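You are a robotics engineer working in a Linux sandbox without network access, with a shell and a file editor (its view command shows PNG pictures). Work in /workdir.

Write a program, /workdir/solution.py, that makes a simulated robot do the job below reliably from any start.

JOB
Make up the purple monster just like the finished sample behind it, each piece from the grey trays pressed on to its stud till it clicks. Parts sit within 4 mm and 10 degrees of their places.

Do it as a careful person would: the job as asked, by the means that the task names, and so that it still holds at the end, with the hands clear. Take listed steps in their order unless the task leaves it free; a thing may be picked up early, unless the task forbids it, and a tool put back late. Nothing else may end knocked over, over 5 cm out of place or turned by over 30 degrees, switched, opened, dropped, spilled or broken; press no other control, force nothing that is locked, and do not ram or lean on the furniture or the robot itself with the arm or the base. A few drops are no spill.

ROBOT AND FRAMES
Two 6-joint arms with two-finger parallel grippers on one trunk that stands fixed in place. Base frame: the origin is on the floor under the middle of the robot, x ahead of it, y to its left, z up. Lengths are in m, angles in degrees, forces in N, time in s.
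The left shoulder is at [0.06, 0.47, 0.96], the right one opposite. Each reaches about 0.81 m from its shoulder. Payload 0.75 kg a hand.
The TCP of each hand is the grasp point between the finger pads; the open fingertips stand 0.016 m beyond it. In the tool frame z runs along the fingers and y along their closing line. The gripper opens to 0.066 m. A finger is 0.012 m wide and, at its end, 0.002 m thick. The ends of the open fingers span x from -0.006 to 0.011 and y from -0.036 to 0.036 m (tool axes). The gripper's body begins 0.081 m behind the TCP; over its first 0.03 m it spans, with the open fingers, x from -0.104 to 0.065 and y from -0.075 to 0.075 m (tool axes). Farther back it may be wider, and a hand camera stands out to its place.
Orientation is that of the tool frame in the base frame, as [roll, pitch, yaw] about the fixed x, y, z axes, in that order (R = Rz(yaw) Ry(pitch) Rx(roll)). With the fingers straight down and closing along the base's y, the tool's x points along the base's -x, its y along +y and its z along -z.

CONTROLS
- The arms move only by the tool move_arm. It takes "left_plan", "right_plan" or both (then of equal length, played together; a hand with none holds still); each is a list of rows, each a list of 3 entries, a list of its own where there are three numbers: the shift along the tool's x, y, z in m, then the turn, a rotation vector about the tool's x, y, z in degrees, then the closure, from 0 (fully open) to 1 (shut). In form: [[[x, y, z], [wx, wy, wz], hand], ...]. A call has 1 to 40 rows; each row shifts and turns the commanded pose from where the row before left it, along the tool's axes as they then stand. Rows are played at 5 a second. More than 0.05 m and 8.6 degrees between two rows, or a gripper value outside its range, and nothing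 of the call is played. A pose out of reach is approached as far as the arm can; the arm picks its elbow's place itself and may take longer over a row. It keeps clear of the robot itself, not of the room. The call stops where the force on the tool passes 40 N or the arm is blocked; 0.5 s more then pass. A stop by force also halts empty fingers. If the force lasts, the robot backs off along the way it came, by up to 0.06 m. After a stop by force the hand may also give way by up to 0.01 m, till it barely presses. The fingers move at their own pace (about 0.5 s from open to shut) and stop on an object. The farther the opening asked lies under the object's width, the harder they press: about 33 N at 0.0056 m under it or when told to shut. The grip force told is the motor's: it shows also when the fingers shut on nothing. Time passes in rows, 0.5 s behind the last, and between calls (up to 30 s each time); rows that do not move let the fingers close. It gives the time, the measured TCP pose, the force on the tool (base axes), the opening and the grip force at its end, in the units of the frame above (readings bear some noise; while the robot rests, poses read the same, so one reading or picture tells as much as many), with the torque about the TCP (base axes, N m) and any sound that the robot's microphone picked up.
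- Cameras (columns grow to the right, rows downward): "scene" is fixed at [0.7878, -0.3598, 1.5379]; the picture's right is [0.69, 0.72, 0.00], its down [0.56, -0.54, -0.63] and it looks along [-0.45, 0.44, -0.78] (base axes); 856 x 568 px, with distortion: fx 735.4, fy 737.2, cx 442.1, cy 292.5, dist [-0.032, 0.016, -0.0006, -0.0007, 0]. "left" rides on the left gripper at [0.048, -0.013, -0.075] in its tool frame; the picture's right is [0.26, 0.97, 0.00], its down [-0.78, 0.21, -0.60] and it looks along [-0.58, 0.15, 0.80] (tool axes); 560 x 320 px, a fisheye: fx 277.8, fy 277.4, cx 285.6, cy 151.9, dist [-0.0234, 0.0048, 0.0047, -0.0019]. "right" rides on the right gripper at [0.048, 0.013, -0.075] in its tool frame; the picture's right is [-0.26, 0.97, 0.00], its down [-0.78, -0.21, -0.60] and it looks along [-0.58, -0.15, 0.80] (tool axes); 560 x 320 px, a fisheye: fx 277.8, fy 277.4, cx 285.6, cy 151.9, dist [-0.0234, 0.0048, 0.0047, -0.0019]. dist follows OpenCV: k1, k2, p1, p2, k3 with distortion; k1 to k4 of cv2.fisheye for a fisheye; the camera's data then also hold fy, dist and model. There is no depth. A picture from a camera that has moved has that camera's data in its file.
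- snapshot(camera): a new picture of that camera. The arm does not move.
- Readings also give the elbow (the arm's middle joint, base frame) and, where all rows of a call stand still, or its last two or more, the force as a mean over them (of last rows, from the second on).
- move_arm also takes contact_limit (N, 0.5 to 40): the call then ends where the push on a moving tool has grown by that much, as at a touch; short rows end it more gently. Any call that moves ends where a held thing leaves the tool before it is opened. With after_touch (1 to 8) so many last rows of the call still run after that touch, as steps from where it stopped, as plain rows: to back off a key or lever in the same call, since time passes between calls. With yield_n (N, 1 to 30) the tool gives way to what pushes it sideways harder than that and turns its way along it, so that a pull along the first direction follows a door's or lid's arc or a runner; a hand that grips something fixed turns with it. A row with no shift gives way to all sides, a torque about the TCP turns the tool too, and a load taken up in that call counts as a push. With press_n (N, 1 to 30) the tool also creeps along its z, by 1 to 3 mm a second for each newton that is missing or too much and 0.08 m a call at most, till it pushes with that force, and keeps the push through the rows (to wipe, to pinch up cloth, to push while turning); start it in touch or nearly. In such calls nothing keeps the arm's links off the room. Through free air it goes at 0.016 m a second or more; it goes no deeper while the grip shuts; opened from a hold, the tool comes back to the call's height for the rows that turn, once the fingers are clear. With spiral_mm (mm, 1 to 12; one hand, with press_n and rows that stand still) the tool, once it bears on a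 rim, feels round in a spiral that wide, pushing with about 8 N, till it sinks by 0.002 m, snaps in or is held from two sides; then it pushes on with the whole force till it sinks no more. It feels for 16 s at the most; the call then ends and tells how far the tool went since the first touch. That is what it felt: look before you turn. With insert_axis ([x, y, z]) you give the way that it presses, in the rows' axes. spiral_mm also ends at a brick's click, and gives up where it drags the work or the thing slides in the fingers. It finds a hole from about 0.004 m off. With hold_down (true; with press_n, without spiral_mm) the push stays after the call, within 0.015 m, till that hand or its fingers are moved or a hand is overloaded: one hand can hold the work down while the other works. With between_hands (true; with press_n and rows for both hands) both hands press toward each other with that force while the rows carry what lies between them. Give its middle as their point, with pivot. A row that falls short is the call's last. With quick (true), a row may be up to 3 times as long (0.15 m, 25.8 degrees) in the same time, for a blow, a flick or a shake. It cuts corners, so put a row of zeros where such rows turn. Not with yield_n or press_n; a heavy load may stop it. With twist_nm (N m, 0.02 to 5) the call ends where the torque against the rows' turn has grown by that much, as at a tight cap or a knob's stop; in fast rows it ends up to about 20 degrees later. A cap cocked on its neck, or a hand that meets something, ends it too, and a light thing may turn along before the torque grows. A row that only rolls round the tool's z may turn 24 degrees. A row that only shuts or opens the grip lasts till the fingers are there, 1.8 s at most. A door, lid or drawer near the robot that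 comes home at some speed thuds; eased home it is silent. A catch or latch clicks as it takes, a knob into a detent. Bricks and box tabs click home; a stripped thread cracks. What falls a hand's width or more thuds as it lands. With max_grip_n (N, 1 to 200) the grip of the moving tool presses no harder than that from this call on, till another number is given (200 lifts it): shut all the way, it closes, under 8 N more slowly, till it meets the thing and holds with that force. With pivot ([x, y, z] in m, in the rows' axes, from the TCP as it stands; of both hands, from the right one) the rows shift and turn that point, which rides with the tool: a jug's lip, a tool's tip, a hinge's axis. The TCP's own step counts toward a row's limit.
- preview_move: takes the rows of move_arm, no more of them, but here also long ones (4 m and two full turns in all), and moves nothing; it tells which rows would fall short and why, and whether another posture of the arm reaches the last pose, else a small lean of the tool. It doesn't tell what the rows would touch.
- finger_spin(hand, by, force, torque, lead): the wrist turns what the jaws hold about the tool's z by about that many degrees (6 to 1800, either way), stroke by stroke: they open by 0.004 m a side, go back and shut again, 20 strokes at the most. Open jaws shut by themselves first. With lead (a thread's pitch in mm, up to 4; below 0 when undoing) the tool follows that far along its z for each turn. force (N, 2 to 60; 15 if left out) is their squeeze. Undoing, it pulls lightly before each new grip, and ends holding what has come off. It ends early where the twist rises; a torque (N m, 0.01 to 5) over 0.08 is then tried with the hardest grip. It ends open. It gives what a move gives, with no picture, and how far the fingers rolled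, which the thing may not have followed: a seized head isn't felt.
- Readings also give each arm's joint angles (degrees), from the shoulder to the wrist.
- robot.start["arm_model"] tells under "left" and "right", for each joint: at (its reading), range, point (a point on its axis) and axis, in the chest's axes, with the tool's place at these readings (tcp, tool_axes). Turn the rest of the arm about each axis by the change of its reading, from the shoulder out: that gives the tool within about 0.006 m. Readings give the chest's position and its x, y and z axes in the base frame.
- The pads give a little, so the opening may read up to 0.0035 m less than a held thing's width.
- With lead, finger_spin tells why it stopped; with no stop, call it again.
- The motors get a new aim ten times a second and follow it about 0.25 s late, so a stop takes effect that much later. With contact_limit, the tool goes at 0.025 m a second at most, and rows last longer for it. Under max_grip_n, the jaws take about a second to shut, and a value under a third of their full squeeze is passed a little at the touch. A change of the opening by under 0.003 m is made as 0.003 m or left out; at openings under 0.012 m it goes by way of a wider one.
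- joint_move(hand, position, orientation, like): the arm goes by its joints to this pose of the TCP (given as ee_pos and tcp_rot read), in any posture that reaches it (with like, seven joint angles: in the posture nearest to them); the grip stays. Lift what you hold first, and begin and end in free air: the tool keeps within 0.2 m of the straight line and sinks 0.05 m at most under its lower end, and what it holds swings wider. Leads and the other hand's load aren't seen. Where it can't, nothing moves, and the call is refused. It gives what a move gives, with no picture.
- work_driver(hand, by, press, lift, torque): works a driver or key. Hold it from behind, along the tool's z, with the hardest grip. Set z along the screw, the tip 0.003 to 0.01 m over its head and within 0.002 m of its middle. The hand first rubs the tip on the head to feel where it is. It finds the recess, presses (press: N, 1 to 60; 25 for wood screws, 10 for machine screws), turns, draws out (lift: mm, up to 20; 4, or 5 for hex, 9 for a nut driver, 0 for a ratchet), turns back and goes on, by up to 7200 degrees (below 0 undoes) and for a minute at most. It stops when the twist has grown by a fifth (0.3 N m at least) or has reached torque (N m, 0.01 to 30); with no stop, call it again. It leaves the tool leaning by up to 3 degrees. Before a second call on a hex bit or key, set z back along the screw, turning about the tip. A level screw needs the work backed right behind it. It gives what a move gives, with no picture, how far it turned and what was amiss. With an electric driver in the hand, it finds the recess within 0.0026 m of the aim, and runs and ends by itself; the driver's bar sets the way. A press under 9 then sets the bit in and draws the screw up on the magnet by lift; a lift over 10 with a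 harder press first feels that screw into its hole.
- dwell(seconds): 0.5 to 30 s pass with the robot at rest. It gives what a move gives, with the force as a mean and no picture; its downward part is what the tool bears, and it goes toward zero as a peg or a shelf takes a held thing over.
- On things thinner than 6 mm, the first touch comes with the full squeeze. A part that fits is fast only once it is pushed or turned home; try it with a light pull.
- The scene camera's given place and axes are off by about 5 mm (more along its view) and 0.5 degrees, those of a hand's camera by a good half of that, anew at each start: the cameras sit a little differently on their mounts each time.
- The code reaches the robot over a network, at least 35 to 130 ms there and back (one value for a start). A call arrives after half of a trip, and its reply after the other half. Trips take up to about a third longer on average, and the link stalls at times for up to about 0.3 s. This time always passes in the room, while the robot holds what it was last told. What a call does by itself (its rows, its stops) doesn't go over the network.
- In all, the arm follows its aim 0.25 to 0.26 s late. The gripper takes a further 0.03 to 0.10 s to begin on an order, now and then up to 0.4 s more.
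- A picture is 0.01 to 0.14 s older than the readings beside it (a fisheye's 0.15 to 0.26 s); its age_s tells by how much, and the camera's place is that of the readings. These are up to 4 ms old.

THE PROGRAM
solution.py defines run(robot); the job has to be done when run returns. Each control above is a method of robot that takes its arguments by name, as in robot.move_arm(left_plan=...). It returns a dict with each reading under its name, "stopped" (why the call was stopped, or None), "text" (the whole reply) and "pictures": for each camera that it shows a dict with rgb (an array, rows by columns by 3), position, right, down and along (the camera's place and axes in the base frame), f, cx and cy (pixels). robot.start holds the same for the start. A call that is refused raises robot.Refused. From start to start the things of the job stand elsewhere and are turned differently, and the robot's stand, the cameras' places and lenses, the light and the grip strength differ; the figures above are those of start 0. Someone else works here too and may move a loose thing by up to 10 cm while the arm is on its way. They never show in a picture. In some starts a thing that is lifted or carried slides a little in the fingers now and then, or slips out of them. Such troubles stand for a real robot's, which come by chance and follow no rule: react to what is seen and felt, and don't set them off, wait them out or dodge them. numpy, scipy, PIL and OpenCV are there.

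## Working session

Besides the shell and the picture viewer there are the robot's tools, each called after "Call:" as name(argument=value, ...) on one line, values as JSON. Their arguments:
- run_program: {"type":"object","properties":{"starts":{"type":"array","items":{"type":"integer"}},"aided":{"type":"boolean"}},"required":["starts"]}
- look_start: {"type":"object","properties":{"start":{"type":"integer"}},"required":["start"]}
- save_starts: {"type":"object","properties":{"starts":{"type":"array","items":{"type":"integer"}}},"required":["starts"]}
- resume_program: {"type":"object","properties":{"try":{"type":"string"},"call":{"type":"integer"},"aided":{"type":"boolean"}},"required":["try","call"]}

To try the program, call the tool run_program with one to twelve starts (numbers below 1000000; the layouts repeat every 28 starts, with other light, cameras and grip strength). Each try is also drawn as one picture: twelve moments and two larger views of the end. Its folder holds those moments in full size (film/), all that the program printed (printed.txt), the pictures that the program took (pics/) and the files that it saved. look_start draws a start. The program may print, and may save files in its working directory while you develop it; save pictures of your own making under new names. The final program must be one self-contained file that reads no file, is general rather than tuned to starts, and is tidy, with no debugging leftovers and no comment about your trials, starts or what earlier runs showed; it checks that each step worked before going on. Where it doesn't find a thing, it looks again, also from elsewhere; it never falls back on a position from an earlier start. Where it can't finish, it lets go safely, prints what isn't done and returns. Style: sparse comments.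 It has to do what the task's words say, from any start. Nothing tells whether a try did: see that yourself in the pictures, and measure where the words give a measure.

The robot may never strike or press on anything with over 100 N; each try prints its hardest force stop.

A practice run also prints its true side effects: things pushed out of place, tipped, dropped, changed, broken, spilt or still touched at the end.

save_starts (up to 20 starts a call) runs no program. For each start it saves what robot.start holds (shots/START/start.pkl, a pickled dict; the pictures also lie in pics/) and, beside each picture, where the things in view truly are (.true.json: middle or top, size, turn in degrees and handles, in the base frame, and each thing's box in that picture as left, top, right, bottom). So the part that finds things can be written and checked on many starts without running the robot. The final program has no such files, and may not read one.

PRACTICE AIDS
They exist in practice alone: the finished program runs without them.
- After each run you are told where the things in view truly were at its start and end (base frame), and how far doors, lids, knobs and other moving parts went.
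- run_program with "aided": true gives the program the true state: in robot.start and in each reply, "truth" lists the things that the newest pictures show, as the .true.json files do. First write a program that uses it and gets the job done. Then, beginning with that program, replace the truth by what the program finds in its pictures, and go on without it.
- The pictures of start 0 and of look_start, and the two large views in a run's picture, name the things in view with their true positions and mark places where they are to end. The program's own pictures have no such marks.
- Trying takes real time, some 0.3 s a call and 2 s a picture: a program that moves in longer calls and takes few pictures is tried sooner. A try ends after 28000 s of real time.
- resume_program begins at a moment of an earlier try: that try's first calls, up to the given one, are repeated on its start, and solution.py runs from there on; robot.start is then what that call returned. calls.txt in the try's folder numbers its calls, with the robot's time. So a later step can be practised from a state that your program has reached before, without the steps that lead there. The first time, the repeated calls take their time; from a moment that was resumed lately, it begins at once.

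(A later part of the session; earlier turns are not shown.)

```bash
cd /workdir; ls; wc -l src/*.py dev/*.py; cat build.py
```

```text
build.py
dev
pics
runs
shots
solution.py
src
start0
tmp
  193 src/a_geometry.py
  125 src/b_vision.py
  214 src/c_belief.py
  207 src/d_arm.py
   89 dev/base.py
   11 dev/cal0.py
   43 dev/dbg.py
   19 dev/e1.py
   32 dev/e2.py
   38 dev/e3.py
    8 dev/e4.py
   22 dev/e5.py
   45 dev/exp.py
   77 dev/vis.py
 1123 total
import sys
parts=['src/a_geometry.py','src/b_vision.py','src/c_belief.py','src/d_arm.py']+sys.argv[2:]
open(sys.argv[1],'w').write(''.join(open(p).read() for p in parts))
```

```bash
cd /workdir; cat src/a_geometry.py src/b_vision.py
```

```text
"""Builds the purple monster from the pieces in the grey trays."""
import cv2
import numpy as np
from scipy.spatial import ConvexHull
from scipy.spatial.transform import Rotation

MM = 1e-3
DEG = np.pi / 180
EX, EY, EZ = np.eye(3)
DOWN = np.diag([-1.0, 1.0, -1.0])
TABLE_Z = 0.75
TRAY_Z = 0.754


# ---------------------------------------------------------------- geometry

def norm(v):
    return np.linalg.norm(v, axis=-1)


def unit(v):
    return v / (norm(v)[..., None] + 1e-12)


def turn(vector):
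    return cv2.Rodrigues(np.asarray(vector, float))[0]


def turn_of(R):
    return Rotation.from_matrix(R[:3, :3]).as_rotvec()


def pose(R=np.eye(3), p=(0, 0, 0)):
    T = np.eye(4)
    T[:3, :3], T[:3, 3] = R, p
    return T


def inverse(T):
    return pose(T[:3, :3].T, -T[:3, :3].T @ T[:3, 3])


def apply(T, X):
    return np.asarray(X) @ T[:3, :3].T + T[:3, 3]


def shifted(T, offset):
    return pose(T[:3, :3], T[:3, 3] + offset)


def adjoint(T):
    A = np.zeros((6, 6))
    A[:3, :3] = A[3:, 3:] = T[:3, :3]
    A[3:, :3] = np.cross(T[:3, 3], T[:3, :3].T).T
    return A


def axes_along(z):
    """A rotation whose z axis is z and whose y axis is level."""
    y = unit(np.cross(EZ, z)) if abs(z[2]) < 0.999 else EY
    x = unit(np.cross(y, z))
    return np.c_[x, np.cross(z, x), z]


def heading(v):
    return np.arctan2(v[1], v[0])


def level(angle):
    return np.array([np.cos(angle), np.sin(angle), 0])


def wrap(angle):
    return (angle + np.pi) % (2 * np.pi) - np.pi


def between(A, B, share):
    R = turn(turn_of(B[:3, :3] @ A[:3, :3].T) * share) @ A[:3, :3]
    return pose(R, A[:3, 3] + (B[:3, 3] - A[:3, 3]) * share)


def apart(A, B):
    return norm(A[:3, 3] - B[:3, 3]), norm(turn_of(A[:3, :3].T @ B[:3, :3]))


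def revolve(profile, n):
    """Points of a body turned about z; the profile lists (z, radius) in mm."""
    z, r = np.array(profile, float).T * MM
    a = np.arange(n) * 2 * np.pi / n
    return np.c_[np.outer(r, np.cos(a)).ravel(), np.outer(r, np.sin(a)).ravel(), np.repeat(z, n)]


def corners(xs, ys, zs):
    return np.array([(x, y, z) for x in xs for y in ys for z in zs]) * MM


class Solid:
    """A convex part, in the frame of its owner."""

    def __init__(self, points, colours=(), rough=None, noise=0.5, margin=1 * MM, facing=None):
        self.points, self.colours, self.noise = points, tuple(colours), noise
        self.margin, self.facing = margin, facing
        self.planes = np.unique(ConvexHull(points if rough is None else rough).equations.round(6), axis=0)
        self.centre = (points.min(0) + points.max(0)) / 2
        self.radius = norm(points - self.centre).max()

    def hides(self, eye, X, beyond=False):
        """Which of the sight lines from eye to the points X pass through this part."""
        hidden = np.zeros(len(X), bool)
        near = norm(np.cross(unit(X - eye), self.centre - eye)) < self.radius + self.margin
        if near.any():
            slope = (X[near] - eye) @ self.planes[:, :3].T + 1e-12
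            t = (self.margin - self.planes[:, :3] @ eye - self.planes[:, 3]) / slope
            enter = np.where(slope < 0, t, 0).max(1)
            hidden[near] = enter < np.minimum(np.where(slope > 0, t, 9).min(1), 9 if beyond else 1)
        return hidden


# ---------------------------------------------------------------- shapes

# Outlines of the pieces in mm, from the socket to the far end.
PROFILES = {
    'leg': [(.3, 7.9), (.4, 10.6), (2.3, 12.6), (5, 13.3), (48, 13.2), (51.7, 13.5), (55, 12.2), (57.8, 9.8),
            (59.5, 6.6), (60.3, 3.3), (60.7, .3)],
    'arm': [(.3, 5.9), (.5, 8), (1.9, 9.6), (4, 10.3), (47, 10.6), (49.7, 10), (52.1, 8.8), (54.1, 7.1),
            (55.3, 4.8), (56, 2.4), (56.5, .3)],
    'horn': [(0, 6), (1.1, 8.2), (4, 9.9), (8, 10.5), (16, 10.3), (24.2, 8.7), (32.1, 5.5), (38.8, 1.9), (40.9, .4)],
    'ear': [(.2, 5.9), (1, 8.2), (3, 11), (7.8, 12.4), (13, 12.6), (16.5, 11.8), (19.7, 10.4), (22.4, 8.4),
            (24.3, 5.7), (25.4, 2.9), (26, .3)],
    'big eye': [(.3, 5.7), (2.5, 8.5), (5.2, 10.8), (8.5, 12.7), (12.3, 13), (15.8, 11.6), (18.7, 9.4),
                (21.3, 6.9), (23, 3.6), (23.5, .3)],
    'small eye': [(.3, 5.3), (4.7, 7.7), (6.9, 9.3), (9.7, 10.1), (12.5, 9.9), (15.1, 8.9), (17.2, 7.1),
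                  (19, 5.1), (20.1, 2.7), (20.5, .3)],
    'nose': [(.4, 5.1), (3.4, 7.6), (5.5, 8.5), (7.9, 8.8), (10.3, 8.5), (12.5, 7.7), (14.5, 6.4), (15.8, 4.4),
             (16.7, 2.3), (17, .3)],
    'button': [(0, 8.5), (1.5, 9.5), (10.5, 9.8), (12, 8.5)],
}

# The sample: each piece's kind and colours, and its stud on the body (mm; y toward the head, z up).
DESIGN = {
    'yellow-handed arm': ('arm', ('purple', 'yellow'), (-58.7, -16.9, 20.7), -EX),
    'red-handed arm': ('arm', ('purple', 'red'), (58.7, -16.9, 20.7), EX),
    'red-footed leg': ('leg', ('teal', 'red'), (-25, -71.8, 20.7), -EY),
    'yellow-footed leg': ('leg', ('teal', 'yellow'), (25, -71.8, 20.7), -EY),
    'first horn': ('horn', ('yellow',), (-25.1, 71.8, 20.7), EY),
    'second horn': ('horn', ('yellow',), (25.1, 71.8, 20.7), EY),
    'first ear': ('ear', ('green',), (-58.7, 35.5, 20.7), -EX),
    'second ear': ('ear', ('green',), (58.7, 35.5, 20.7), EX),
    'blue button': ('button', ('blue',), (-19.05, -42.6, 45), EZ),
    'orange button': ('button', ('orange',), (19.05, -42.6, 45), EZ),
    'nose': ('nose', ('pink',), (0, 5.6, 45), EZ),
    'big eye': ('big eye', ('white',), (0, 40.8, 45), EZ),
    'first small eye': ('small eye', ('white',), (-34.1, 29.6, 44.6), EZ),
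    'second small eye': ('small eye', ('white',), (34.1, 29.6, 44.6), EZ),
}
PIN_LENGTH = 7.2 * MM


def stud_pose(name):
    return pose(axes_along(DESIGN[name][3]), np.array(DESIGN[name][2]) * MM)


def cushion(around, rings):
    def power(x, e):
        return np.sign(x) * np.abs(x) ** e

    def spread(a, e):
        return np.arctan2(power(np.sin(a), e), power(np.cos(a), e))

    u, w = np.meshgrid(spread(np.arange(around) * 2 * np.pi / around, 2.2),
                       spread(np.linspace(-1.55, 1.55, rings), 1.4))
    ring = power(np.cos(w.ravel()), 0.48)
    return np.c_[57.26 * ring * power(np.cos(u.ravel()), 0.17), 71.53 * ring * power(np.sin(u.ravel()), 0.17),
                 20.69 + 22.16 * power(np.sin(w.ravel()), 0.48)] * MM


def stud_solids(name):
    T = stud_pose(name)
    return [Solid(apply(T, revolve(profile, 24)), ['not purple'], apply(T, revolve(profile, 8)), 0.4, 0.7 * MM, T[:3, 2])
            for profile in ([(-1.2, 6.7), (0, 6.4)], [(0, 2.77), (5.9, 2.77), (7.2, 1.57)])]


def finger_solids(side):
    """One finger with its carriage, measured from the middle of its pad's face."""
    blade = np.r_[corners((-2, 7.85), (.1, 2.4), [16.9]), corners((-23.7, 20.7), (6, 27.8), [-45])]
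    carriage = corners((-28, 22), (4, 50), (-42, -85))
    return [Solid(blade * [1, side, 1], ['dark'], noise=0.4, margin=1.2 * MM), Solid(carriage * [1, side, 1])]


CUSHION = Solid(cushion(64, 21), ['purple'], cushion(24, 9), noise=1.0, margin=-1.5 * MM)
STUDS = {name: stud_solids(name) for name in DESIGN}
FINGERS = {side: finger_solids(side) for side in (-1, 1)}
HOUSING = Solid(corners((-125, 75), (-75, 75), (-75, -260)))


# ---------------------------------------------------------------- pictures

# hue, hue tolerance, least saturation
HUES = {'purple': (269, 24, .36), 'teal': (177, 18, .45), 'yellow': (45, 11, .52), 'red': (1, 12, .48),
        'green': (83, 20, .45), 'pink': (335, 14, .40), 'blue': (221, 12, .42), 'orange': (20, 10, .55)}
CHROMA = np.array([[1, -1, 0], [.577, .577, -1.155], [.2, .2, .2]], np.float32)


def sample(image, U):
    U = U.astype(np.float32)
    return cv2.remap(image, U[..., 0], U[..., 1], cv2.INTER_LINEAR, borderMode=cv2.BORDER_REPLICATE)


def told_pose(picture):
    axes = np.c_[picture['right'], picture['down'], picture['along']]
    return pose(Rotation.from_matrix(axes).as_matrix(), picture['position'])


class View:
    """One picture with its lens; points are in the camera's frame."""

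    def __init__(self, picture):
        self.fisheye = picture.get('model') == 'fisheye'
        self.focus = np.array([picture['f'], picture.get('fy', picture['f'])])
        self.middle = np.array([picture['cx'], picture['cy']])
        self.dist = np.array(picture.get('dist', np.zeros(5)), float)
        self.rgb = cv2.GaussianBlur(picture['rgb'].astype(np.float32) / 255, (0, 0), 0.6)
        self.hsv = cv2.split(cv2.cvtColor(self.rgb, cv2.COLOR_RGB2HSV))
        self.size = np.array(self.rgb.shape[1::-1])
        self.masks = {}

    def swell(self, angle):
        return 1 + sum(k * angle ** (2 * i + 2) for i, k in enumerate(self.dist[:4]))

    def project(self, Y):
        if self.fisheye:
            r = norm(Y[..., :2]) + 1e-12
            angle = np.minimum(np.arctan2(r, Y[..., 2]), 1.35)
            return self.middle + self.focus * Y[..., :2] * (angle * self.swell(angle) / r)[..., None]
        x = Y[..., :2] / np.maximum(Y[..., 2:], 1e-3)
        r2 = np.minimum((x * x).sum(-1), 1)[..., None]
        skew = self.dist[[3, 2]]
        x = x * (1 + self.dist[0] * r2 + self.dist[1] * r2 ** 2 + 2 * (x @ skew)[..., None]) + r2 * skew
        return self.middle + self.focus * x

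    def rays(self, U):
        x = (np.atleast_2d(U) - self.middle) / self.focus
        if self.fisheye:
            angle = r = norm(x) + 1e-12
            for _ in range(5):
                angle = r / self.swell(angle)
            return np.c_[x * (np.sin(angle) / r)[:, None], np.cos(angle)]
        return unit(np.c_[cv2.undistortPoints(x[:, None], np.eye(3), self.dist)[:, 0], np.ones(len(x))])

    def within(self, U, border=5):
        return ((U > border) & (U < self.size - 1 - border)).all(-1)

    def mask(self, *colours):
        if colours not in self.masks:
            hue, saturation, value = self.hsv
            if len(colours) > 1:
                m = np.max([self.mask(c) for c in colours], 0)
            elif colours[0] == 'not purple':
                m = 1 - self.mask('purple')
            elif colours[0] == 'dark':
                m = (value < 0.5) & (saturation < 0.35)
            elif colours[0] == 'white':
                m = (saturation < 0.22) & (value > 0.55)
            else:
                middle, tolerance, least = HUES[colours[0]]
                m = (np.abs((hue - middle + 180) % 360 - 180) < tolerance) & (saturation > least) & (value > 0.14)
            self.masks[colours] = m.astype(np.float32)
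        return self.masks[colours]

    def outline(self, solid, T):
        """Points of the solid on its outline, their pixels and the outward normals there."""
        Y = apply(T, solid.points)
        flat = Y @ axes_along(unit(apply(T, solid.centre)))
        if flat[:, 2].min() < 0.005:
            return np.zeros((0, 3)), np.zeros((0, 2)), np.zeros((0, 2))
        ring = cv2.convexHull((1000 * flat[:, :2] / flat[:, 2:]).astype(np.float32), returnPoints=False)[:, 0]
        ring = np.r_[ring, ring[0]]
        run = np.r_[0, np.cumsum(norm(np.diff(unit(Y[ring]), axis=0)))]
        count = int(np.clip(run[-1] * self.focus[0] / 2, 12, 240))
        at = np.arange(count) * run[-1] / count
        X = np.stack([np.interp(at, run, solid.points[ring, k]) for k in range(3)], 1)
        U = self.project(apply(T, X))
        N = unit(np.roll(U, -1, 0) - np.roll(U, 1, 0))[:, ::-1] * [1, -1]
        return X, U, N * np.sign(((U - U.mean(0)) * N).sum())

    def strips(self, image, U, N, steps):
        P = U[:, None] + N[:, None] * steps[:, None]
        along = (N[:, ::-1] * [-1, 1])[:, None]
        return (sample(image, P - along) + sample(image, P) + sample(image, P + along)) / 3

    def edges(self, colours, U, N, reach):
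        """Where the colours end along each normal, to a fraction of a pixel, and which of these are clear."""
        steps = np.arange(-reach - 4, reach + 4.1, 0.5)
        total = np.pad(np.cumsum(self.strips(self.mask(*colours), U, N, steps), 1), ((0, 0), (1, 0)))
        j = np.arange(8, len(steps) - 8)
        score = (2 * total[:, j] - total[:, j - 8] - total[:, j + 8]) / 8
        best = np.argmax(score - 0.15 * (steps[j] / reach) ** 2, 1)
        E = U + N * (steps[j][best] - 0.25)[:, None]
        for _ in range(2):
            c = self.strips(self.rgb, E, N, np.arange(-4, 4.1, 0.5))
            if colours[0] not in ('white', 'dark'):
                c = c @ CHROMA.T
            outer = c[:, -4:].mean(1)
            step = c[:, :4].mean(1) - outer
            share = np.einsum('ijk,ik->ij', c[:, 4:-4] - outer[:, None], step) / (norm(step)[:, None] ** 2 + 1e-9)
            E = E + N * (np.clip(share, -0.1, 1.1).sum(1) / 2 - 2.25)[:, None]
        return E, (score[np.arange(len(U)), best] > 0.55) & (norm(step) > 0.06) & self.within(E)

    def planes(self, E, N):
        """Normals of the planes through the lens that touch the outline at E."""
        M = unit(np.cross(self.rays(E), self.rays(E + N[:, ::-1] * [-1, 1])))
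        return M * np.sign((M * self.rays(E + N)).sum(1))[:, None]

    def match(self, colours, U, N, shifts, depth):
        """How well an outline parts its colours from the rest, at each shift."""
        P = U[None] + shifts[:, None]
        mask = self.mask(*colours)
        return ((sample(mask, P - N * depth) - sample(mask, P + N * depth)) * self.within(P, 0)).mean(1)
```

```bash
cd /workdir; cat src/c_belief.py src/d_arm.py
```

```text
# ---------------------------------------------------------------- belief

class Belief:
    """One Kalman filter over the arms' errors, the cameras' mounts and the poses of all things."""

    def __init__(self):
        self.P = np.zeros((0, 0))
        self.members = []

    def add(self, member, spread):
        index = len(self.P) + np.arange(len(spread))
        self.P = np.pad(self.P, (0, len(spread)))
        self.P[index, index] = np.square(spread)
        self.members.append(member)
        return index

    def fade(self, index, share, covariance):
        self.P[index] *= np.reshape(share, (-1, 1))
        self.P[:, index] *= share
        self.P[np.ix_(index, index)] += covariance

    def fit(self, measure, rounds):
        """measure(round) gives the information matrix and gradient of a measurement at the present estimate."""
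        total = np.zeros(len(self.P))
        for k in range(rounds):
            H, g = measure(k)
            after = np.linalg.solve(np.eye(len(H)) + self.P @ H, self.P)
            step = after @ (H @ total - g) - total
            total += step
            for member in self.members:
                member.step(step[member.index])
        self.P = (after + after.T) / 2


class Numbers:
    def __init__(self, belief, values, spread):
        self.values = np.array(values, float)
        self.index = belief.add(self, spread)

    def step(self, change):
        self.values += change


def spread(degrees, mm):
    return np.r_[np.ones(3) * degrees * DEG, np.ones(3) * mm * MM]


class Frame:
    """An uncertain pose on a parent frame; its errors are a turn and a shift in its own axes."""

    def __init__(self, belief, T, errors, parent=None):
        self.belief, self.T, self.parent = belief, T, parent
        self.index = belief.add(self, errors)

    def step(self, change):
        self.T = self.T @ pose(turn(change[:3]), change[3:])

    def linear(self):
        """The pose in the room and its twist for each error in the belief."""
        T, J = self.parent.linear() if self.parent else (np.eye(4), np.zeros((6, len(self.belief.P))))
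        T = T @ self.T
        J[:, self.index] += adjoint(T)
        return T, J

    @property
    def world(self):
        return self.parent.world @ self.T if self.parent else self.T

    def loosen(self, errors, keep=1.0):
        """Adds errors that are given in the parent's axes; keep is the share of the old ones that stays."""
        A = adjoint(pose(self.T[:3, :3].T)) * errors
        self.belief.fade(self.index, keep, A @ A.T)

    def put(self, T, errors, parent=None):
        self.T, self.parent = T, parent
        self.loosen(errors, 0.0)

    def hang_on(self, parent):
        T, J = self.linear()
        self.T, self.parent = T, parent
        if parent:
            above, moves = parent.linear()
            self.T, J = inverse(above) @ T, J - moves
        F = np.eye(len(self.belief.P))
        F[self.index] = adjoint(inverse(T)) @ J
        self.belief.P = F @ self.belief.P @ F.T

    def tie(self, points, normals, offsets, error, other=None):
        """Tells the belief that these points of the frame lie on these planes of the other frame, or of the room."""
        def measure(_):
            T, J = self.linear()
            if other:
                above, moves = other.linear()
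                T, J = inverse(above) @ T, adjoint(inverse(above)) @ (J - moves)
            X = apply(T, points)
            A = np.c_[np.cross(X, normals), normals] @ J / error
            return A.T @ A, A.T @ ((X * normals).sum(1) - offsets) / error

        normals = np.array(normals, float)
        self.belief.fit(measure, 2)


class Sight:
    """Sets the belief by one picture. Parts are (frame, solid, place of the solid in the frame)."""

    def __init__(self, view, camera, parts):
        self.view, self.camera, self.parts = view, camera, parts
        self.belief = camera.belief
        self.support = {}

    def places(self):
        lens = inverse(self.camera.world)
        frames = {frame: lens @ frame.world for frame in {part[0] for part in self.parts}}
        return [frames[frame] @ place for frame, _, place in self.parts]

    def in_sight(self, solid, T, places):
        """The stretches of a solid's outline that the picture should show."""
        centre = apply(T, solid.centre)
        turned_away = solid.facing is not None and -unit(centre) @ T[:3, :3] @ solid.facing < 0.25
        reach = solid.radius / norm(centre) * self.view.focus[0]
        if turned_away or not self.view.within(self.view.project(centre), -reach):
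            return np.zeros((0, 3)), np.zeros((0, 2)), np.zeros((0, 2))
        X, U, N = self.view.outline(solid, T)
        Y = apply(T, X)
        ok = self.view.within(U) & (Y[:, 2] > 0.3 * norm(Y))
        if solid.colours == ('dark',):
            ok &= X[:, 2] > -22 * MM
        for (_, other, _), place in zip(self.parts, places):
            middle = apply(place, other.centre)
            gap = norm(np.cross(unit(centre), middle)) - solid.radius * norm(middle) / norm(centre)
            if other is not solid and ok.any() and gap < other.radius + 0.01:
                back = inverse(place)
                blends = other.colours == ('dark',) or other.colours == solid.colours
                ok[ok] = ~other.hides(back[:3, 3], apply(back, Y[ok]), blends)
        return X[ok], U[ok], N[ok]

    def information(self, frame, X, M, noise, N=None, softness=1e3):
        """The information in points X of a frame that lie on the planes M through the lens."""
        lens, lens_moves = self.camera.linear()
        T, moves = frame.linear()
        X, M = apply(T, X), M @ lens[:3, :3].T
        scale = self.view.focus[0] / norm(X - lens[:3, 3])
        r = ((X - lens[:3, 3]) * M).sum(1) * scale
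        A = np.c_[np.cross(X, M), M] * scale[:, None]
        weight = 1 / (1 + (r / softness) ** 2) / noise ** 2
        if N is not None:
            # An outline may as a whole look a little swollen or shifted.
            weight *= min(1, 60 / len(r))
            A = np.c_[A, 0.3 * N, np.full(len(r), 0.6)]
        H, g = A.T @ (A * weight[:, None]), A.T @ (weight * r)
        if N is not None:
            K = H[:6, 6:] @ np.linalg.inv(H[6:, 6:] + np.eye(3))
            H, g = H[:6, :6] - K @ H[6:, :6], g[:6] - K @ g[6:]
        J = moves - lens_moves
        return J.T @ H @ J, J.T @ g, r

    def capture(self, frame):
        """Finds a thing anywhere within its uncertainty and moves the belief there."""
        places = self.places()
        solid, T = next((part[1], T) for part, T in zip(self.parts, places) if part[0] is frame)
        X, U, N = self.in_sight(solid, T, places)
        if len(X) < 10:
            return
        middle, at = X.mean(0), self.view.project(apply(T, X.mean(0)))
        lens, lens_moves = self.camera.linear()
        world, moves = frame.linear()
        M = self.view.planes(np.array([at, at]), np.eye(2)) @ lens[:3, :3].T
        point = apply(world, middle)
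        A = np.c_[np.cross(point, M), M] @ (moves - lens_moves) * self.view.focus[0] / norm(point - lens[:3, 3])
        S = A @ self.belief.P @ A.T + 4 * np.eye(2)
        if np.trace(S) < 12:
            return
        size = solid.radius / norm(apply(T, solid.centre)) * self.view.focus[0]
        span = np.minimum(3.5 * np.sqrt(np.diag(S)) + 3, 110)
        grid = np.meshgrid(*[np.arange(-s, s + 0.1, max(1, s / 30)) for s in span])
        shifts = np.stack(grid, -1).reshape(-1, 2)
        few = slice(None, None, 1 + len(U) // 70)
        score = self.view.match(solid.colours, U[few], N[few], shifts, np.clip(0.15 * size, 2.5, 12))
        best = np.argmax(score - 0.012 * np.einsum('ij,jk,ik->i', shifts, np.linalg.inv(S), shifts))
        if score[best] > 0.5:
            M = self.view.planes(np.array([at, at]) + shifts[best], np.eye(2))
            self.belief.fit(lambda _: self.information(frame, np.array([middle, middle]), M, 1.5 + 0.03 * size)[:2], 2)

    def refine(self, frames):
        """Fits the outlines of these frames; support then holds how many points were due and how many fit."""
        reaches, found = (8, 8, 5, 5, 3, 3), []

        def measure(k):
            if k % 2 == 0:
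                places = self.places()
                found.clear()
                for (frame, solid, place), T in zip(self.parts, places):
                    if frame in frames and solid.colours:
                        X, U, N = self.in_sight(solid, T, places)
                        if len(X) >= 4:
                            small = solid.facing is not None
                            E, ok = self.view.edges(solid.colours, U, N, min(reaches[k], 4) if small else reaches[k])
                            found.append((frame, solid, apply(place, X[ok]), E[ok], N[ok], len(X)))
            H, g = np.zeros_like(self.belief.P), np.zeros(len(self.belief.P))
            self.support = {}
            for frame, solid, X, E, N, due in found:
                count = self.support.setdefault(frame, np.zeros(2))
                count[0] += due
                if len(X) >= max(4, 0.2 * due):
                    dH, dg, r = self.information(frame, X, self.view.planes(E, N), solid.noise, N,
                                                 solid.noise * reaches[k] / 2)
                    H, g = H + dH, g + dg
                    count[1] += (np.abs(r) < 1 + solid.noise).sum()
            return H, g

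        self.belief.fit(measure, len(reaches))
        self.found = found


# ---------------------------------------------------------------- arms

JOINTS = [0, 1, 3, 4, 5, 6]
FULL_WIDTH = 0.066


class Chain:
    """An arm's nominal kinematics."""

    def __init__(self, start, side):
        model = start['arm_model'][side]
        chest = np.array([0, 0, start['chest position'][2]])
        self.zero = np.radians(model['at'])[JOINTS]
        self.points = np.array(model['point'])[JOINTS] + chest
        self.axes = unit(np.array(model['axis'])[JOINTS])
        self.limits = np.radians(model['range'])[JOINTS]
        self.tool = pose(Rotation.from_matrix(np.array(model['tool_axes']).T).as_matrix(), model['tcp'] + chest)

    def forward(self, q):
        """The tool's pose, and each joint's axis and a point on it."""
        R, p, axes, points = np.eye(3), np.zeros(3), [], []
        for axis, point, angle in zip(self.axes, self.points, q - self.zero):
            axes.append(R @ axis)
            points.append(R @ point + p)
            R = R @ turn(axis * angle)
            p = points[-1] - R @ point
        return pose(R, p) @ self.tool, np.array(axes), np.array(points)

    def jacobian(self, q):
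        T, axes, points = self.forward(q)
        return T, np.r_[axes.T, np.cross(axes, T[:3, 3] - points).T]

    def solve(self, goal, q):
        """Joint angles near q for a pose, and by how much they miss it."""
        weight = np.r_[[0.2] * 3, [1] * 3]
        for _ in range(40):
            T, J = self.jacobian(q)
            error = np.r_[turn_of(goal[:3, :3] @ T[:3, :3].T), goal[:3, 3] - T[:3, 3]] * weight
            if norm(error) < 1e-6:
                break
            J = J * weight[:, None]
            step = np.linalg.solve(J.T @ J + 1e-6 * np.eye(6), J.T @ error)
            q = np.clip(q + step * min(1, 0.4 / np.abs(step).max()), *self.limits.T)
        return q, norm(error)

    def read(self, T, rough):
        """The joint angles that best agree with a told pose and the told angles."""
        weight = np.r_[[600] * 3, [1e4] * 3, [600] * 6]
        F, J = self.jacobian(rough)
        error = np.r_[turn_of(T[:3, :3] @ F[:3, :3].T), T[:3, 3] - F[:3, 3], np.zeros(6)]
        return rough + np.linalg.lstsq(np.r_[J, np.eye(6)] * weight[:, None], error * weight, rcond=None)[0]

    def weight(self, q):
        """The torque of gravity on each joint."""
        T, axes, points = self.forward(q)
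        masses = [(2, (points[1] + points[2]) / 2, 0.8), (3, (points[2] + points[4]) / 2, 0.75),
                  (6, apply(T, [-0.01, 0, -0.12]), 0.8)]
        torque = np.zeros(6)
        for joints, centre, mass in masses:
            torque[:joints] += (axes * np.cross(centre - points, -9.81 * mass * EZ)).sum(1)[:joints]
        return torque


class Arm:
    """An arm as a frame of the belief, at its true TCP, with the means to move it."""

    def __init__(self, robot, belief, side):
        self.robot, self.belief, self.side = robot, belief, side
        self.chain = Chain(robot.start, side)
        self.shoulder = self.chain.points[1]
        self.base = Frame(belief, pose(p=self.shoulder), spread(0.6, 5))
        self.bend = Numbers(belief, np.r_[np.zeros(6), .0, .05, .07, .3, 1, 0, np.zeros(6)] * DEG,
                            np.r_[1.5, 1.5, 1.5, 3.5, 3, 3, 0, .1, .15, .7, 1, 1, 0, 0, .1, .3, .3, .3] * DEG)
        self.wobble = Frame(belief, pose(), spread(0.12, 0.4))
        self.q = np.radians(robot.start[side + '_joint angles'])[JOINTS]
        self.take(robot.start)
        told = self.chain.forward(self.q)[0]
        self.told_mount = inverse(told) @ told_pose(robot.start['pictures'][side])
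        self.camera = Frame(belief, self.told_mount, spread(0.3, 2.5), self)
        self.aim = None
        self.grip = 0.0
        self.drag = np.zeros((2, 6))

    def take(self, reply):
        self.reply = reply
        R = Rotation.from_euler('xyz', reply[self.side + '_tcp_rot'], degrees=True).as_matrix()
        rough = np.radians(reply[self.side + '_joint angles'])[JOINTS]
        q = self.chain.read(pose(R, reply[self.side + '_ee_pos']), rough)
        share = np.exp(-np.abs(q - self.q).sum() / (60 * DEG))
        self.wobble.T = between(pose(), self.wobble.T, share)
        self.wobble.loosen(spread(0.12, 0.4) * np.sqrt(1 - share ** 2), share)
        self.q = q
        self.width = reply[self.side + '_grip_width']
        self.force = np.array(reply.get(self.side + '_mean force', reply[self.side + '_contact_force']))

    def bending(self, q):
        load = self.chain.weight(q)
        return np.c_[np.eye(6), np.diag(load), np.diag(np.tanh(load / 0.1))]

    def true_pose(self, q):
        T = self.chain.forward(q + self.bending(q) @ self.bend.values)[0]
        return self.base.T @ shifted(T, -self.shoulder) @ self.wobble.T

    @property
    def world(self):
        return self.true_pose(self.q)

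    def linear(self):
        G = self.bending(self.q)
        T, axes, points = self.chain.forward(self.q + G @ self.bend.values)
        B = self.base.T @ pose(p=-self.shoulder)
        T = B @ T @ self.wobble.T
        J = np.zeros((6, len(self.belief.P)))
        J[:, self.base.index] = adjoint(self.base.T)
        J[:, self.bend.index] = adjoint(B) @ np.r_[axes.T, np.cross(points, axes).T] @ G
        J[:, self.wobble.index] = adjoint(T)
        return T, J

    def solve(self, T, q=None):
        """The readings at which the tool truly has the pose T, and by how much they miss it."""
        q = self.q if q is None else q
        goal = shifted(inverse(self.base.T) @ T @ inverse(self.wobble.T), self.shoulder)
        bent, miss = self.chain.solve(goal, q + self.bending(q) @ self.bend.values)
        for _ in range(3):
            q = bent - self.bending(q) @ self.bend.values
        return q, miss

    def parts(self):
        return [(self, solid, pose(p=[0, side * self.width / 2, 0])) for side in (-1, 1) for solid in FINGERS[side]]

    def droop(self, q):
        return -self.chain.weight(q) * np.array([0, .19, .17, .2, .2, .2]) * DEG

    def lead(self, q, way):
        """How far ahead of q the motors must be aimed for each joint to get there moving this way (-1 to 1)."""
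        friction = (np.array([.18, .1, .15, .2, .2, .2]) + np.array([0, .1, .08, 0, 0, 0]) * np.abs(self.chain.weight(q)))
        learnt = self.drag.mean(0) + way * (self.drag[1] - self.drag[0]) / 2
        return self.droop(q) + way * friction * DEG + learnt

    def play(self, aims, grip=None, still=0, **options):
        """Sends the motors through these joint angles."""
        self.grip = self.grip if grip is None else grip
        rows, at = [], self.chain.forward(self.aim)[0]
        for goal in [self.chain.forward(q)[0] for q in aims]:
            distance, angle = apart(at, goal)
            count = int(max(distance / 0.04, angle / (8 * DEG))) + 1
            for T in [between(at, goal, (k + 1) / count) for k in range(count)]:
                step = inverse(at) @ T
                rows.append([step[:3, 3].tolist(), np.degrees(turn_of(step)).tolist(), self.grip])
                at = T
        rows += [[[0, 0, 0], [0, 0, 0], self.grip]] * still
        self.aim = aims[-1] if len(aims) else self.aim
        for k in range(0, len(rows), 40):
            self.take(self.robot.move_arm(**{self.side + '_plan': rows[k:k + 40]}, **options))
            if self.reply['stopped']:
                self.aim = self.q
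                return False
        return True

    def jump(self, q):
        """Goes by the joints, in free air; the robot's aim is exactly known afterwards."""
        aim = q + self.droop(q)
        T = self.chain.forward(aim)[0]
        self.take(self.robot.joint_move(hand=self.side, position=T[:3, 3].tolist(),
                                        orientation=Rotation.from_matrix(T[:3, :3]).as_euler('xyz', True).tolist(),
                                        like=np.insert(np.degrees(aim), 2, 0).tolist()))
        self.aim = aim

    def move(self, *goals, step=0.03, still=1, **options):
        """Moves along straight lines through true poses."""
        aims, at, q = [], self.world, self.q
        for goal in goals:
            distance, angle = apart(at, goal)
            count = int(max(distance / step, angle / (7 * DEG))) + 1
            for k in range(count):
                before, q = q, self.solve(between(at, goal, (k + 1) / count), q)[0]
                aims.append(q + self.lead(q, np.clip((q - before) / (0.1 * DEG), -1, 1)))
            at = goal
        if norm(q - self.q) > 1e-3:
            aims.append(q + self.lead(q, 0) * 0.4 + (aims[-1] - q) * 0.6)
        return self.play(aims, still=still, **options)

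    def nudge(self, shift, point):
        """Shifts a point of the tool by the three big joints alone."""
        _, axes, points = self.chain.forward(self.q)
        J = np.cross(axes, apply(self.world, point) - points).T[:, :3]
        wanted = np.r_[np.linalg.solve(J.T @ J + 1e-4 * np.eye(3), J.T @ shift), 0, 0, 0]
        way = np.sign(wanted) * (np.abs(wanted) > 0.02 * DEG)
        goal = self.q + wanted
        resting = np.r_[(self.q + self.lead(self.q, 0))[:3], self.aim[3:]]
        self.play([np.where(way != 0, goal + self.lead(goal, way), (resting + self.aim) / 2)])
        short = np.clip(goal - self.q, -0.2 * DEG, 0.2 * DEG)
        self.drag += 0.5 * short * np.array([way < 0, way > 0])

    def settle(self, T, point=np.zeros(3), tolerance=0.4 * MM, tries=10):
        """Brings a point of the tool to where it is at the pose T."""
        for k in range(tries):
            error = apply(T, point) - apply(self.world, point)
            if norm(error) < tolerance:
                break
            self.nudge(error, point)
        return k

    def look(self):
        return View(self.robot.snapshot(camera=self.side)['pictures'][self.side])
```

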